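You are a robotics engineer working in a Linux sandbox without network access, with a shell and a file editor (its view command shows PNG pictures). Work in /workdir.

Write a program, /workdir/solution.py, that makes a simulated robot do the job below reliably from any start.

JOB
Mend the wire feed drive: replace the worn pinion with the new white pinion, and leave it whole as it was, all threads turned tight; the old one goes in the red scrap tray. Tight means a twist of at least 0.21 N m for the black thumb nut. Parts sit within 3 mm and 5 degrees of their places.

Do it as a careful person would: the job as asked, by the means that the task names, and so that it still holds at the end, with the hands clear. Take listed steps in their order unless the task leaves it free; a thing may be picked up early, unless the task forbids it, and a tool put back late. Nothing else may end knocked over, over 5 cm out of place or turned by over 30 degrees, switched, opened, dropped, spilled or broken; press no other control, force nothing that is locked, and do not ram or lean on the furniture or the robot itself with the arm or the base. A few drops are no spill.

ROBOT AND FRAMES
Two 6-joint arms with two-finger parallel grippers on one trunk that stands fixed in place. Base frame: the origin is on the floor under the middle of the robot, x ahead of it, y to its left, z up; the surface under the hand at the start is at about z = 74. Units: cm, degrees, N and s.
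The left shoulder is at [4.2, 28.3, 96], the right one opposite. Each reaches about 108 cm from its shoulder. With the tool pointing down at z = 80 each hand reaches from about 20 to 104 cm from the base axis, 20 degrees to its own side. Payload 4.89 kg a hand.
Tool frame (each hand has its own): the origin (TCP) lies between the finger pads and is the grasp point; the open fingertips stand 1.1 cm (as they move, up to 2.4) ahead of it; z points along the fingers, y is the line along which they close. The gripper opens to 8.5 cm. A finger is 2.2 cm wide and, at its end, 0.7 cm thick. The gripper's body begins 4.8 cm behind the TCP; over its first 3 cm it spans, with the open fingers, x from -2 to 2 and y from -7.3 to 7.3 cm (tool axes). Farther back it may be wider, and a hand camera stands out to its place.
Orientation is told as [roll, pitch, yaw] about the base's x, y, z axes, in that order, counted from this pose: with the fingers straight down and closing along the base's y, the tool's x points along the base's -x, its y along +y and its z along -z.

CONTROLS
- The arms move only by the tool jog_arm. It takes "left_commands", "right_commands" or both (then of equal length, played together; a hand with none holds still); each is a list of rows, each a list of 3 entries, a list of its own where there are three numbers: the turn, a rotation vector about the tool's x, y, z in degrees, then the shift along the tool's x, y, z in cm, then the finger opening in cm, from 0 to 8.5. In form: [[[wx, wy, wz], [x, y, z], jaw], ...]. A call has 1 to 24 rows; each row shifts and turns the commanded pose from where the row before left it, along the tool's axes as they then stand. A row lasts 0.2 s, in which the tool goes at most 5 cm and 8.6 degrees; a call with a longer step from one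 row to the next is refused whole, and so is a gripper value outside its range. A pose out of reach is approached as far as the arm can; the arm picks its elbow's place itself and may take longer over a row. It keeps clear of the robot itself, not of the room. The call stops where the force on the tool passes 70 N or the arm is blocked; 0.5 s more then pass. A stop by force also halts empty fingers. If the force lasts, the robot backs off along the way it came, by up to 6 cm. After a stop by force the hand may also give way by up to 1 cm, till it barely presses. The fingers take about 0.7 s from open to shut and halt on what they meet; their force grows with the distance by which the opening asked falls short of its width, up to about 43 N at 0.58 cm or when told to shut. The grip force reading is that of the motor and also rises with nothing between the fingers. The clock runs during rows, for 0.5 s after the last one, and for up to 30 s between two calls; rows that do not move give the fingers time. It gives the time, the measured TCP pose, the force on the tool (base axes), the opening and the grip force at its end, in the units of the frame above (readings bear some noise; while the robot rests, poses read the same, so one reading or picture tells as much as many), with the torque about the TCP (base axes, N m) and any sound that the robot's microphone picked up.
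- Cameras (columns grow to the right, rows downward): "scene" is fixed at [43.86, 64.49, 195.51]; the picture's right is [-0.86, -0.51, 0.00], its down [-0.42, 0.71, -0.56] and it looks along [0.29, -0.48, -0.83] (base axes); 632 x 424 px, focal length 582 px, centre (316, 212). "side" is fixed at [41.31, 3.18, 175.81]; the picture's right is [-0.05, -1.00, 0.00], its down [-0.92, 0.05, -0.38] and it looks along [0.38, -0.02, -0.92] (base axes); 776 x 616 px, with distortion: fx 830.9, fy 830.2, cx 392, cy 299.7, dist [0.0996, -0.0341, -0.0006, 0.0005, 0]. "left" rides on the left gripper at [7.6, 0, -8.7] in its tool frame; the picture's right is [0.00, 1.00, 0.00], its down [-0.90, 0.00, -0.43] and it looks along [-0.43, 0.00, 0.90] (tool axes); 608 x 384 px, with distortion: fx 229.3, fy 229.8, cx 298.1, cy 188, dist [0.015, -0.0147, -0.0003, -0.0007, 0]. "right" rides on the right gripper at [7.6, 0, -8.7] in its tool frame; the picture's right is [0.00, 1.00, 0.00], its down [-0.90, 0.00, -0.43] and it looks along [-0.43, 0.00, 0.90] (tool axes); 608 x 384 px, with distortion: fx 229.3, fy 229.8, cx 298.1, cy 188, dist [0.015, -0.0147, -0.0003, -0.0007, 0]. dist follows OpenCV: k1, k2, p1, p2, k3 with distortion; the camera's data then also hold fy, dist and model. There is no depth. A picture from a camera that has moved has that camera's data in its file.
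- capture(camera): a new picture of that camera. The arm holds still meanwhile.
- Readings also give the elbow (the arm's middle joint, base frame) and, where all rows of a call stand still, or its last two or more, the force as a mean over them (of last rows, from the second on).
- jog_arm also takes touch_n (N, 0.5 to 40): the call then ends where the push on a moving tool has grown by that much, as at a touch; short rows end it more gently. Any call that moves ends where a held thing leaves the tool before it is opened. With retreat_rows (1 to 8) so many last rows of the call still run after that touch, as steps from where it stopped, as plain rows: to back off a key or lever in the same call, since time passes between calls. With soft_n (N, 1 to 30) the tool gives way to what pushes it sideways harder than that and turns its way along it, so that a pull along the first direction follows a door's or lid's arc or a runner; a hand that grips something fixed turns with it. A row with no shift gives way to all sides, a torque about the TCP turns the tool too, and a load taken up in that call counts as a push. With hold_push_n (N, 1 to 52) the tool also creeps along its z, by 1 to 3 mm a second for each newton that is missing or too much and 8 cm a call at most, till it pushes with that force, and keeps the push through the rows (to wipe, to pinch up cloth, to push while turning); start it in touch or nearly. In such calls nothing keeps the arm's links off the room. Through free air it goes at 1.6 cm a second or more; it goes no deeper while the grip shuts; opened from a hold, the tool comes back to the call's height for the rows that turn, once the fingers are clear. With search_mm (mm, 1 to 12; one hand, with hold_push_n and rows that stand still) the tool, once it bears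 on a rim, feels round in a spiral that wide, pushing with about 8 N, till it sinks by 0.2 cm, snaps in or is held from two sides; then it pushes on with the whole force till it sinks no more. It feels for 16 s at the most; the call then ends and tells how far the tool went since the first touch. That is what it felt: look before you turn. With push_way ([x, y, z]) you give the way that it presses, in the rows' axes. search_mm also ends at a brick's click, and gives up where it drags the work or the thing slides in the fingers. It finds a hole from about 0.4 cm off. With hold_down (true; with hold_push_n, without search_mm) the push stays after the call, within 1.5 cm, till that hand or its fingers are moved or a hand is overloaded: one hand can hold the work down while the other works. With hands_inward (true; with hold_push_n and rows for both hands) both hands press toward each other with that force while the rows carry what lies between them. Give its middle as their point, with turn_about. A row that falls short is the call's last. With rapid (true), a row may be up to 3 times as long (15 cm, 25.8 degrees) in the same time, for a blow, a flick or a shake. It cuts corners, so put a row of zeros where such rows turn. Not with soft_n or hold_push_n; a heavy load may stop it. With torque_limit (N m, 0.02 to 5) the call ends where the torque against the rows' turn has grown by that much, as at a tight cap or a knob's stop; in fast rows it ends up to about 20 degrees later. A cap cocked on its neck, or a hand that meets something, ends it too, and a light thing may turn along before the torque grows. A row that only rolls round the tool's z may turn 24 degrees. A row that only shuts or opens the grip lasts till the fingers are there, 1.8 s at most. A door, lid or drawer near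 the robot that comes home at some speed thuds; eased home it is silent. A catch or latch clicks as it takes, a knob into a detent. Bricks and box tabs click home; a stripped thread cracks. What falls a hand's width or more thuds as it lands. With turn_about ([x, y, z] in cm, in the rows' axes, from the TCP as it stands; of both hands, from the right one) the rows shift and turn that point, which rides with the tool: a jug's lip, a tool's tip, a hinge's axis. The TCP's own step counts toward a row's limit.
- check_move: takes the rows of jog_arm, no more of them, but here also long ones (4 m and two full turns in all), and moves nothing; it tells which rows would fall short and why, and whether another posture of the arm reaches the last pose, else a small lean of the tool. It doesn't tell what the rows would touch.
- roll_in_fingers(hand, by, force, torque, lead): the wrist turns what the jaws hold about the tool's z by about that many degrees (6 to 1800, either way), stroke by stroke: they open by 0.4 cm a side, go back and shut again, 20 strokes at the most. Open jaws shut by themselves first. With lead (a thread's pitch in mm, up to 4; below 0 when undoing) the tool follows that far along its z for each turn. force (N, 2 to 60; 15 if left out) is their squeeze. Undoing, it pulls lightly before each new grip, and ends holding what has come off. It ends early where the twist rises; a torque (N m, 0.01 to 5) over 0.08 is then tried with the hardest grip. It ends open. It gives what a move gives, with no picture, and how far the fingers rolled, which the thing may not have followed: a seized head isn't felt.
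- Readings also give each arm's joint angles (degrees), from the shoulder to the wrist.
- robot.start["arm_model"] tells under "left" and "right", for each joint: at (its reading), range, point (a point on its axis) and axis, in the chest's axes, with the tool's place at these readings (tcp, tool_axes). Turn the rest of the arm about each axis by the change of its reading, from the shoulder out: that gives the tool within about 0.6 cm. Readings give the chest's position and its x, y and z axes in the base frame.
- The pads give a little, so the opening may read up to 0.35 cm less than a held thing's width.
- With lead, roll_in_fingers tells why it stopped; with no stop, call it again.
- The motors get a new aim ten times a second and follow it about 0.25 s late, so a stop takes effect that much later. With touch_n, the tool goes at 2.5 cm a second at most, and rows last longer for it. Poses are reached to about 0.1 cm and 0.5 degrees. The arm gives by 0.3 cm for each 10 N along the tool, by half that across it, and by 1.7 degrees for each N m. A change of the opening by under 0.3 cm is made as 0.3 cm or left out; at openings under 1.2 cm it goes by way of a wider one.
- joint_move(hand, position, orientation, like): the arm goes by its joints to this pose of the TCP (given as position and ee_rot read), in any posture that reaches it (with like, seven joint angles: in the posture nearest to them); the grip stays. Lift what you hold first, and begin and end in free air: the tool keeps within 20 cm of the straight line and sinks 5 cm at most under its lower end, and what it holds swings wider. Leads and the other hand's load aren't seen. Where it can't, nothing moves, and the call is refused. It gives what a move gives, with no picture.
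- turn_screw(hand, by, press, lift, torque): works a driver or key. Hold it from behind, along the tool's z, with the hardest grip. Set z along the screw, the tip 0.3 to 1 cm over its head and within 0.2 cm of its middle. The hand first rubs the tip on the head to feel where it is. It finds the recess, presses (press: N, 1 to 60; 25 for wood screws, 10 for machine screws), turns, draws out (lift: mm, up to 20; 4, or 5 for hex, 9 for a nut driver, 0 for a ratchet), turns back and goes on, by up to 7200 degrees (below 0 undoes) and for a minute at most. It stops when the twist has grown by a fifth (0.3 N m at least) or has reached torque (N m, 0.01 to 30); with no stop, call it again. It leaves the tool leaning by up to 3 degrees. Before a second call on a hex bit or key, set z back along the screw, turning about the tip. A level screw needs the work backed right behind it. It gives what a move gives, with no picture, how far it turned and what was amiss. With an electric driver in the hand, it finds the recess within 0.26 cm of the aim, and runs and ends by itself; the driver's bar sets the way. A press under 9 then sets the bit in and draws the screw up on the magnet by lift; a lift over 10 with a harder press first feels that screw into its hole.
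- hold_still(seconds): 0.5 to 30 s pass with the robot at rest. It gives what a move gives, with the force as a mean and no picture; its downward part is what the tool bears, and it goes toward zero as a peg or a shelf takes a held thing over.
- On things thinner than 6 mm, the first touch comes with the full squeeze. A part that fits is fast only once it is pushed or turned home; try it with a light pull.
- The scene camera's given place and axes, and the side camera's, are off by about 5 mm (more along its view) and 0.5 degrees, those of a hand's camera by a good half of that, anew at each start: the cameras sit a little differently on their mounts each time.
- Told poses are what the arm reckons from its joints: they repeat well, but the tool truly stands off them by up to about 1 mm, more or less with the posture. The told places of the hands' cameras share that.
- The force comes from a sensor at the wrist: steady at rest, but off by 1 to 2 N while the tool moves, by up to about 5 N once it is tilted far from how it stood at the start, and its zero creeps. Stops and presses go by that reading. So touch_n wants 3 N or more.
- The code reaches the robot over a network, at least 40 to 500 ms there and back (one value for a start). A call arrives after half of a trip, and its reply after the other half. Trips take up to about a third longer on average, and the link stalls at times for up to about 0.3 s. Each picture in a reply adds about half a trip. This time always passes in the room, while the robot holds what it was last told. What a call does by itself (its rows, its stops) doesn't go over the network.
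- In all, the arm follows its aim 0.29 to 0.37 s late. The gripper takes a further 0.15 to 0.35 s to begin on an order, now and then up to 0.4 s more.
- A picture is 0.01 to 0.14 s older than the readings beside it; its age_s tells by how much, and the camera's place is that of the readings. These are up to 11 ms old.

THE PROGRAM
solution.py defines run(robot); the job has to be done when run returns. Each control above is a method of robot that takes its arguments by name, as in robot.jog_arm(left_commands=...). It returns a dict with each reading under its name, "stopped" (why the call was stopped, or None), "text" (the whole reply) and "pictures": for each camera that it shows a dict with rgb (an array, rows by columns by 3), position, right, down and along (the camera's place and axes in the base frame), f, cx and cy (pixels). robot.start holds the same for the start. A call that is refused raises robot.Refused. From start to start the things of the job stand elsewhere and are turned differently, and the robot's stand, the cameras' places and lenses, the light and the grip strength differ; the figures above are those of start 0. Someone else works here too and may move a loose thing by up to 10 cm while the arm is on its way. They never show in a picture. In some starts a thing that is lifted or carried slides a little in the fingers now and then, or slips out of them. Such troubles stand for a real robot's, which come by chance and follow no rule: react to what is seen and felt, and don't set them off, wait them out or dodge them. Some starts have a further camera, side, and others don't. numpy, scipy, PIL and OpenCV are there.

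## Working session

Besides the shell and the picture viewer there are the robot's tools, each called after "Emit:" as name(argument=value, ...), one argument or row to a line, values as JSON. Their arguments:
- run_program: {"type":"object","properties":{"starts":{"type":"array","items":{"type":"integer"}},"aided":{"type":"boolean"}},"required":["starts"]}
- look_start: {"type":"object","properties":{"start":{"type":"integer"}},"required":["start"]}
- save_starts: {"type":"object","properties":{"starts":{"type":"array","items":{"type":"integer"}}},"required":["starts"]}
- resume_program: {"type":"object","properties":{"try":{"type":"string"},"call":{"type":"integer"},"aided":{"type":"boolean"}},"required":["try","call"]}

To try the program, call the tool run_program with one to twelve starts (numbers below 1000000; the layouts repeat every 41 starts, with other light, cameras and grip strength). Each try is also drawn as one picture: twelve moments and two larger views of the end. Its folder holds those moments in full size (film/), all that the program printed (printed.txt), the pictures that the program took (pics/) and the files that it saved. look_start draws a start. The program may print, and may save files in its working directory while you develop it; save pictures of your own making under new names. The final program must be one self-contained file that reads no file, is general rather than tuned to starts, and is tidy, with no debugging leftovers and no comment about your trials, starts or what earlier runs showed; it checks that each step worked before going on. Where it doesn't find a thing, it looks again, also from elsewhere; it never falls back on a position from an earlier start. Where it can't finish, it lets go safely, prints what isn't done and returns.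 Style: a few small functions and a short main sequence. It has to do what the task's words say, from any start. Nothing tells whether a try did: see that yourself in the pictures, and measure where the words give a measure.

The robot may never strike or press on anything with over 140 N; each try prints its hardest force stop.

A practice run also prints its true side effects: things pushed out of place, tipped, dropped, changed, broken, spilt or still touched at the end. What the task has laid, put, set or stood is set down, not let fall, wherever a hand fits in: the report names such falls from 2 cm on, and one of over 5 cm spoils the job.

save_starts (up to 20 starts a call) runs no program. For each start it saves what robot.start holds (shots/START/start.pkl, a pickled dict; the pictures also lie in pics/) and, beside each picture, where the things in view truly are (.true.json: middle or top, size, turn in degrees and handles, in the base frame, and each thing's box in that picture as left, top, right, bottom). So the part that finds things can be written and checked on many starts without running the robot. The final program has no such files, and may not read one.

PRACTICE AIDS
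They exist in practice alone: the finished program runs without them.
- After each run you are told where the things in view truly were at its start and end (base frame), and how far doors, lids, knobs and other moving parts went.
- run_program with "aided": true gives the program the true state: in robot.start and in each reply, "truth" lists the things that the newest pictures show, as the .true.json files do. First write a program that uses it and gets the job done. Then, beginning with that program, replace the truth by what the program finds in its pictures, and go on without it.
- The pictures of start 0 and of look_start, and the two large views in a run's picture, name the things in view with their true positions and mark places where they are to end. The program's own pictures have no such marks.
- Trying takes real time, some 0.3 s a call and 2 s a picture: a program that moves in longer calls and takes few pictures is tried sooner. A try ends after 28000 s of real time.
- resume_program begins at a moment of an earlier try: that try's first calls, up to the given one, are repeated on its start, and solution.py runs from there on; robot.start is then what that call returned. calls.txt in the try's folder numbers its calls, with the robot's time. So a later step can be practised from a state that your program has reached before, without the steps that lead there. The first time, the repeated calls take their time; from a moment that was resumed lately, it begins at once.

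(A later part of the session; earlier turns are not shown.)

```bash
cd /workdir && for s in 277 278 279 280; do echo "== $s"; grep capture runs/050_start$s/calls.txt | awk '{printf "%s(%d) ", $1,$2}'; echo; ls runs/050_start$s/pics | grep png | tr '\n' ' '; echo; done; cat dev/mont.py
```

```text
== 277
3(5) 5(10) 7(13) 9(17) 11(20) 18(38) 20(42) 22(45) 24(49) 26(52) 29(61) 31(63) 33(65) 35(70) 80(166) 82(168) 84(171) 129(266) 131(268) 133(272) 146(300) 148(302) 150(312) 163(344) 165(346) 167(353) 180(383) 182(385) 184(393) 197(419) 199(421) 201(429) 214(459) 216(460) 218(464) 231(495) 233(497) 236(502) 238(504) 248(532) 250(534) 254(550) 256(552) 267(579) 269(580) 273(585) 275(587) 285(613) 287(615) 291(619) 293(621) 307(657) 309(659) 313(680) 315(682) 325(712) 327(714) 331(733) 333(735) 343(766) 345(768) 349(775) 351(777) 414(909) 416(911) 420(919) 422(921) 485(1053) 487(1055) 490(1067) 494(1070) 496(1072) 504(1089) 508(1092) 510(1094) 512(1097) 516(1100) 518(1102) 528(1127) 532(1130) 534(1131) 
000_left.png 000_right.png 000_scene.png 000_side.png 003_left.png 007_left.png 009_left.png 012_left.png 014_left.png 024_right.png 026_right.png 029_right.png 031_right.png 034_right.png 038_left.png 040_left.png 042_left.png 045_left.png 103_left.png 105_left.png 107_left.png 160_left.png 162_left.png 164_left.png 179_left.png 181_left.png 184_left.png 198_left.png 200_left.png 203_left.png 217_left.png 219_left.png 222_left.png 236_left.png 238_left.png 240_left.png 254_left.png 257_left.png 259_left.png 273_left.png 275_left.png 278_left.png 280_left.png 291_left.png 293_left.png 298_left.png 300_left.png 312_left.png 314_left.png 318_left.png 320_left.png 331_left.png 333_left.png 337_left.png 339_left.png 354_left.png 356_left.png 361_left.png 363_left.png 373_left.png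 375_left.png 380_left.png 382_left.png 392_left.png 394_left.png 399_left.png 401_left.png 467_left.png 469_left.png 473_left.png 475_left.png 541_left.png 543_left.png 546_right.png 550_right.png 552_right.png 560_right.png 564_right.png 566_right.png 568_right.png 572_right.png 574_right.png 585_right.png 589_right.png 591_right.png 
== 278
3(5) 5(10) 7(14) 9(18) 11(21) 18(39) 20(44) 22(47) 24(51) 26(54) 29(63) 31(66) 34(68) 36(70) 38(77) 83(176) 85(178) 87(182) 132(280) 134(283) 136(286) 149(316) 151(318) 153(331) 166(361) 168(363) 170(370) 183(401) 185(403) 187(412) 201(440) 203(442) 205(449) 218(477) 220(479) 222(484) 234(510) 236(512) 239(519) 241(521) 251(551) 253(553) 257(569) 259(571) 270(598) 272(600) 276(605) 278(607) 289(633) 291(635) 295(639) 297(641) 307(672) 309(674) 313(693) 315(695) 325(723) 327(725) 331(744) 333(746) 343(780) 345(782) 349(789) 351(791) 413(926) 415(928) 419(936) 421(938) 484(1072) 486(1074) 489(1086) 493(1090) 495(1092) 505(1117) 509(1120) 511(1122) 
000_left.png 000_right.png 000_scene.png 000_side.png 004_left.png 007_left.png 009_left.png 012_left.png 014_left.png 024_right.png 027_right.png 029_right.png 032_right.png 034_right.png 038_left.png 041_left.png 044_left.png 046_left.png 049_left.png 106_left.png 108_left.png 110_left.png 163_left.png 165_left.png 167_left.png 182_left.png 184_left.png 187_left.png 201_left.png 203_left.png 206_left.png 220_left.png 222_left.png 224_left.png 239_left.png 242_left.png 244_left.png 258_left.png 260_left.png 262_left.png 275_left.png 277_left.png 280_left.png 282_left.png 293_left.png 295_left.png 300_left.png 302_left.png 314_left.png 316_left.png 320_left.png 322_left.png 334_left.png 336_left.png 340_left.png 342_left.png 353_left.png 355_left.png 359_left.png 361_left.png 372_left.png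 374_left.png 379_left.png 381_left.png 391_left.png 393_left.png 398_left.png 400_left.png 465_left.png 467_left.png 471_left.png 473_left.png 538_left.png 540_left.png 544_right.png 548_right.png 550_right.png 560_right.png 564_right.png 566_right.png 
== 279
3(7) 5(12) 7(16) 9(21) 11(25) 18(45) 20(50) 22(54) 24(58) 26(62) 29(70) 31(73) 33(75) 35(85) 85(203) 87(206) 89(210) 139(333) 141(335) 143(339) 156(372) 158(374) 160(386) 173(419) 175(422) 177(431) 190(466) 192(468) 194(477) 208(509) 210(511) 212(519) 225(551) 227(554) 229(558) 242(592) 244(595) 246(602) 248(604) 259(644) 261(646) 265(664) 267(666) 278(696) 280(698) 284(704) 286(706) 297(736) 299(739) 303(744) 305(746) 315(779) 317(781) 321(801) 323(804) 333(836) 335(839) 339(858) 341(861) 351(896) 353(898) 357(905) 359(907) 423(1054) 425(1056) 429(1065) 431(1067) 493(1213) 495(1215) 498(1229) 502(1233) 504(1235) 512(1255) 516(1259) 518(1261) 522(1266) 524(1268) 534(1295) 538(1299) 540(1302) 
000_left.png 000_right.png 000_scene.png 000_side.png 004_left.png 007_left.png 009_left.png 012_left.png 014_left.png 024_right.png 027_right.png 029_right.png 032_right.png 034_right.png 038_left.png 041_left.png 043_left.png 046_left.png 109_left.png 111_left.png 113_left.png 171_left.png 173_left.png 175_left.png 190_left.png 192_left.png 195_left.png 209_left.png 211_left.png 213_left.png 228_left.png 230_left.png 232_left.png 247_left.png 250_left.png 252_left.png 266_left.png 268_left.png 270_left.png 284_left.png 286_left.png 289_left.png 291_left.png 303_left.png 305_left.png 309_left.png 311_left.png 323_left.png 325_left.png 329_left.png 331_left.png 343_left.png 345_left.png 349_left.png 351_left.png 362_left.png 364_left.png 369_left.png 371_left.png 381_left.png 383_left.png 388_left.png 390_left.png 400_left.png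 402_left.png 407_left.png 409_left.png 475_left.png 478_left.png 482_left.png 484_left.png 548_left.png 550_left.png 553_right.png 557_right.png 560_right.png 568_right.png 572_right.png 574_right.png 578_right.png 580_right.png 590_right.png 594_right.png 597_right.png 
== 280
3(5) 5(11) 7(15) 9(20) 11(24) 18(42) 20(48) 22(51) 24(56) 26(60) 29(69) 31(72) 33(75) 35(83) 85(204) 87(206) 89(210) 139(330) 141(333) 143(337) 156(370) 158(372) 160(384) 173(418) 175(421) 177(429) 190(463) 192(466) 194(476) 207(506) 209(509) 211(517) 225(552) 227(554) 229(559) 242(593) 244(596) 247(603) 249(606) 266(654) 268(657) 272(673) 274(676) 286(706) 288(709) 292(714) 294(716) 304(744) 306(746) 310(752) 312(754) 322(789) 324(791) 328(811) 330(813) 344(855) 346(857) 350(875) 352(877) 362(910) 364(913) 368(919) 370(922) 432(1078) 434(1080) 438(1089) 440(1091) 501(1240) 503(1243) 506(1256) 510(1260) 512(1262) 522(1290) 526(1294) 528(1296) 
000_left.png 000_right.png 000_scene.png 000_side.png 004_left.png 007_left.png 009_left.png 012_left.png 014_left.png 024_right.png 027_right.png 029_right.png 032_right.png 034_right.png 038_left.png 041_left.png 043_left.png 046_left.png 110_left.png 112_left.png 114_left.png 172_left.png 174_left.png 177_left.png 191_left.png 193_left.png 196_left.png 210_left.png 212_left.png 215_left.png 229_left.png 231_left.png 233_left.png 248_left.png 250_left.png 252_left.png 267_left.png 269_left.png 271_left.png 285_left.png 287_left.png 291_left.png 293_left.png 311_left.png 313_left.png 318_left.png 320_left.png 333_left.png 335_left.png 339_left.png 341_left.png 352_left.png 354_left.png 358_left.png 360_left.png 371_left.png 373_left.png 377_left.png 379_left.png 394_left.png 396_left.png 401_left.png 403_left.png 413_left.png 415_left.png 420_left.png 422_left.png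 487_left.png 489_left.png 493_left.png 495_left.png 558_left.png 560_left.png 563_right.png 568_right.png 570_right.png 580_right.png 584_right.png 586_right.png 
import sys, pickle, numpy as np
from PIL import Image, ImageDraw
# usage: mont.py out cols scale crop(x0,y0,x1,y1|-) files...
out, cols, sc, crop = sys.argv[1], int(sys.argv[2]), float(sys.argv[3]), sys.argv[4]
ims=[]
for f in sys.argv[5:]:
    im = Image.fromarray(pickle.load(open(f,'rb'))['rgb']) if f.endswith('pkl') else Image.open(f).convert('RGB')
    if crop!='-': im=im.crop(tuple(map(int,crop.split(','))))
    im=im.resize((int(im.width*sc),int(im.height*sc)),Image.LANCZOS)
    ImageDraw.Draw(im).text((3,3),'/'.join(f.split('/')[-3:]),fill=(255,255,0))
    ims.append(im)
w=max(i.width for i in ims); h=max(i.height for i in ims)
M=Image.new('RGB',(cols*w,-(-len(ims)//cols)*h))
for k,i in enumerate(ims): M.paste(i,((k%cols)*w,(k//cols)*h))
M.save(out)
```

```bash
cd /workdir && R=runs/050_start && python dev/mont.py /tmp/m1.png 3 0.8 - ${R}277/pics/552_right.png ${R}277/pics/564_right.png ${R}277/pics/566_right.png ${R}279/pics/560_right.png ${R}279/pics/572_right.png ${R}279/pics/574_right.png ${R}278/pics/262_left.png ${R}278/pics/275_left.png ${R}278/pics/277_left.png ${R}278/pics/550_right.png ${R}278/pics/560_right.png ${R}278/pics/566_right.png; sed -n '222,236p;495,513p' ${R}278/calls.txt | tr '\n' ';'; echo; sed -n '229,243p;512,530p' ${R}280/calls.txt | tr '\n' ';'
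```

```text
222 484.2 s capture;223 488.3 s jog_arm;224 493.1 s jog_arm;225 494.4 s jog_arm;226 498.0 s jog_arm;227 498.3 s check_move;228 503.1 s jog_arm;229 504.4 s jog_arm;230 506.2 s jog_arm;231 506.3 s check_move;232 506.4 s check_move;233 510.4 s jog_arm;234 510.5 s capture;235 512.4 s jog_arm;236 512.5 s capture;495 1092.2 s capture;496 1093.9 s check_move;497 1098.7 s jog_arm;498 1100.8 s jog_arm;499 1102.2 s jog_arm;500 1106.5 s jog_arm;501 1110.4 s jog_arm;502 1111.8 s jog_arm;503 1113.1 s jog_arm;504 1117.3 s jog_arm;505 1117.4 s capture;506 1117.7 s check_move;507 1117.9 s check_move;508 1120.4 s jog_arm;509 1120.5 s capture;510 1122.4 s jog_arm;511 1122.5 s capture;512 1128.8 s jog_arm;513 1131.5 s jog_arm;
229 559.6 s capture;230 564.0 s jog_arm;231 569.0 s jog_arm;232 570.6 s jog_arm;233 574.4 s jog_arm;234 574.8 s check_move;235 580.1 s jog_arm;236 584.7 s jog_arm;237 586.3 s jog_arm;238 587.9 s jog_arm;239 588.2 s check_move;240 588.5 s check_move;241 593.3 s jog_arm;242 593.6 s capture;243 595.9 s jog_arm;512 1262.8 s capture;513 1265.1 s check_move;514 1270.2 s jog_arm;515 1272.6 s jog_arm;516 1274.2 s jog_arm;517 1278.2 s jog_arm;518 1282.3 s jog_arm;519 1283.9 s jog_arm;520 1285.6 s jog_arm;521 1290.0 s jog_arm;522 1290.3 s capture;523 1290.8 s check_move;524 1291.2 s check_move;525 1294.0 s jog_arm;526 1294.3 s capture;527 1296.5 s jog_arm;528 1296.8 s capture;529 1303.6 s jog_arm;530 1306.8 s jog_arm;
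```

View /tmp/m1.png

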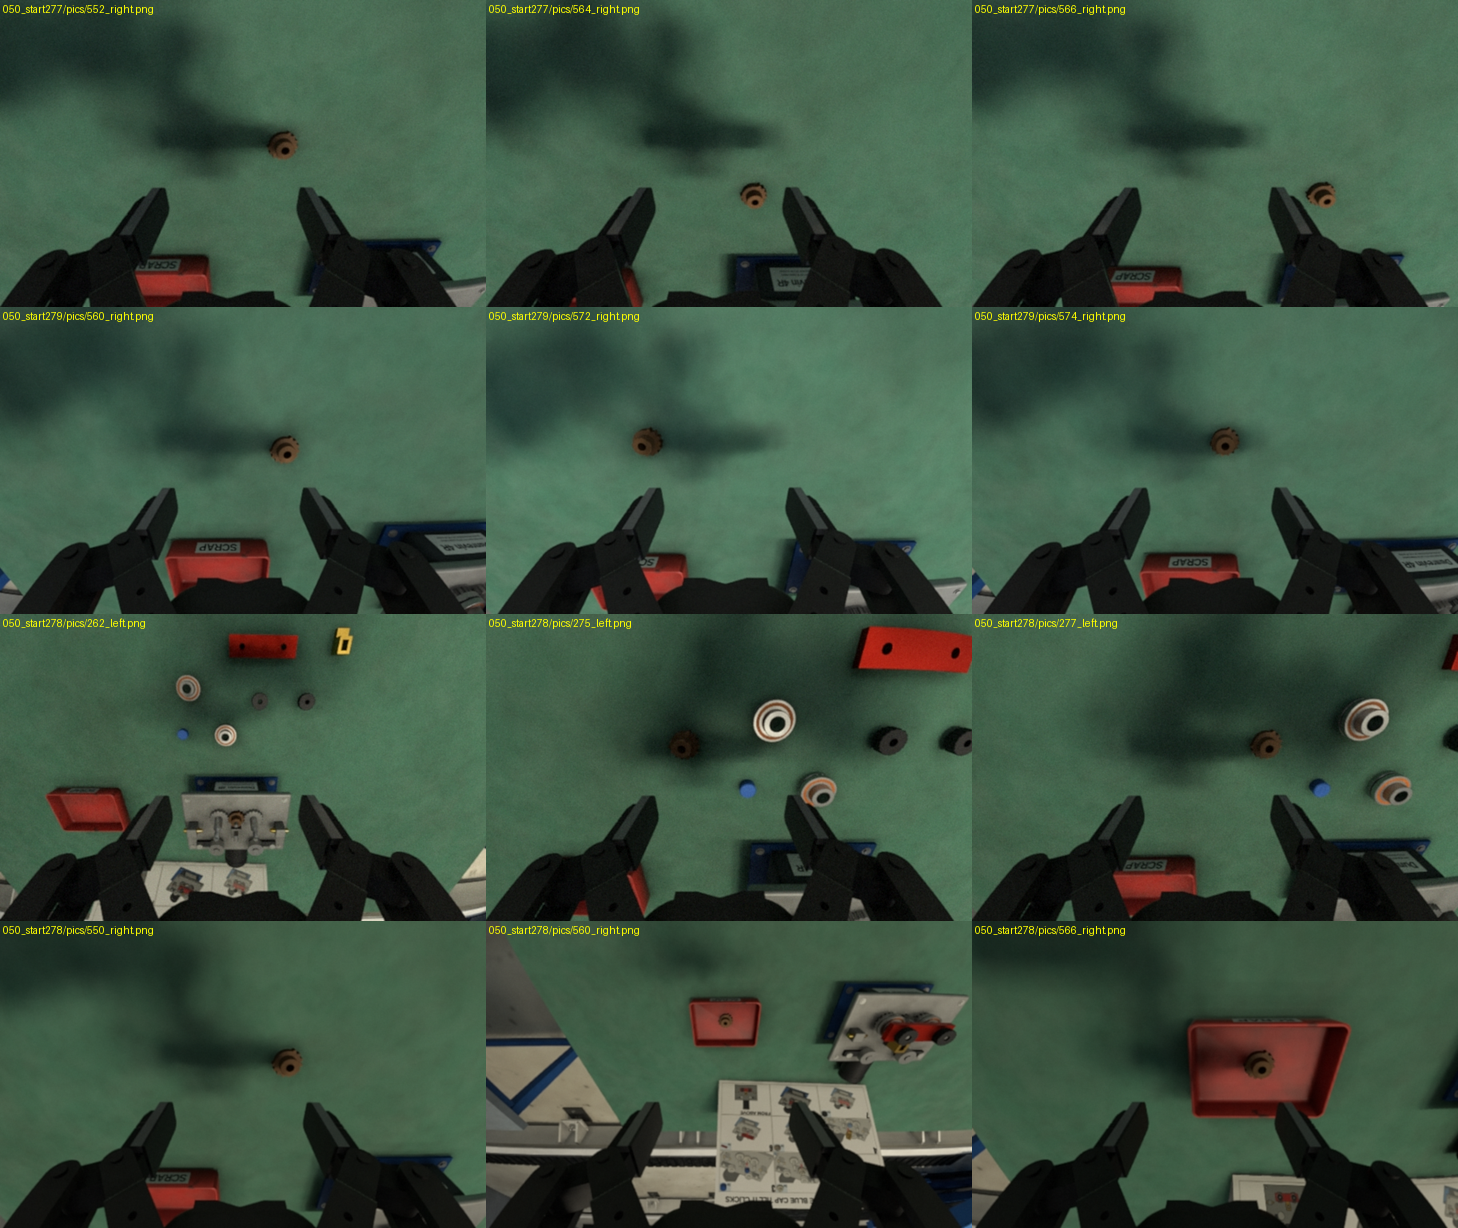

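```bash
cd /workdir && F=""; for d in runs/050_start*; do F="$F $(ls $d/pics/*_left.png | tail -13 | head -1)"; done; python dev/mont.py /tmp/m2.png 4 1.5 210,70,450,260 $F; cmp solution.py runs/050_start288/solution.py && echo "solution.py is the tested file"
```

```text
solution.py is the tested file
```

View /tmp/m2.png

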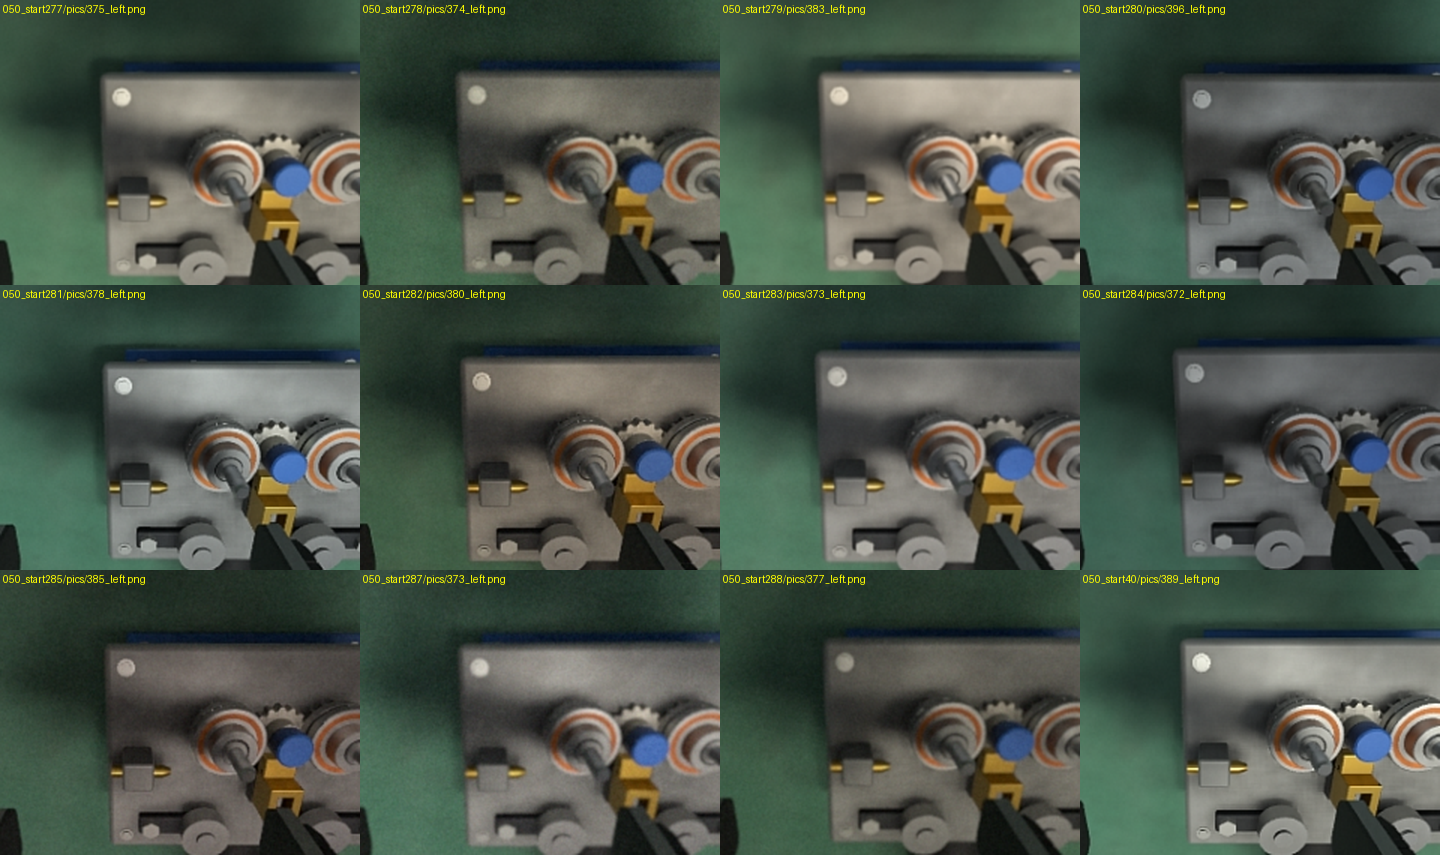

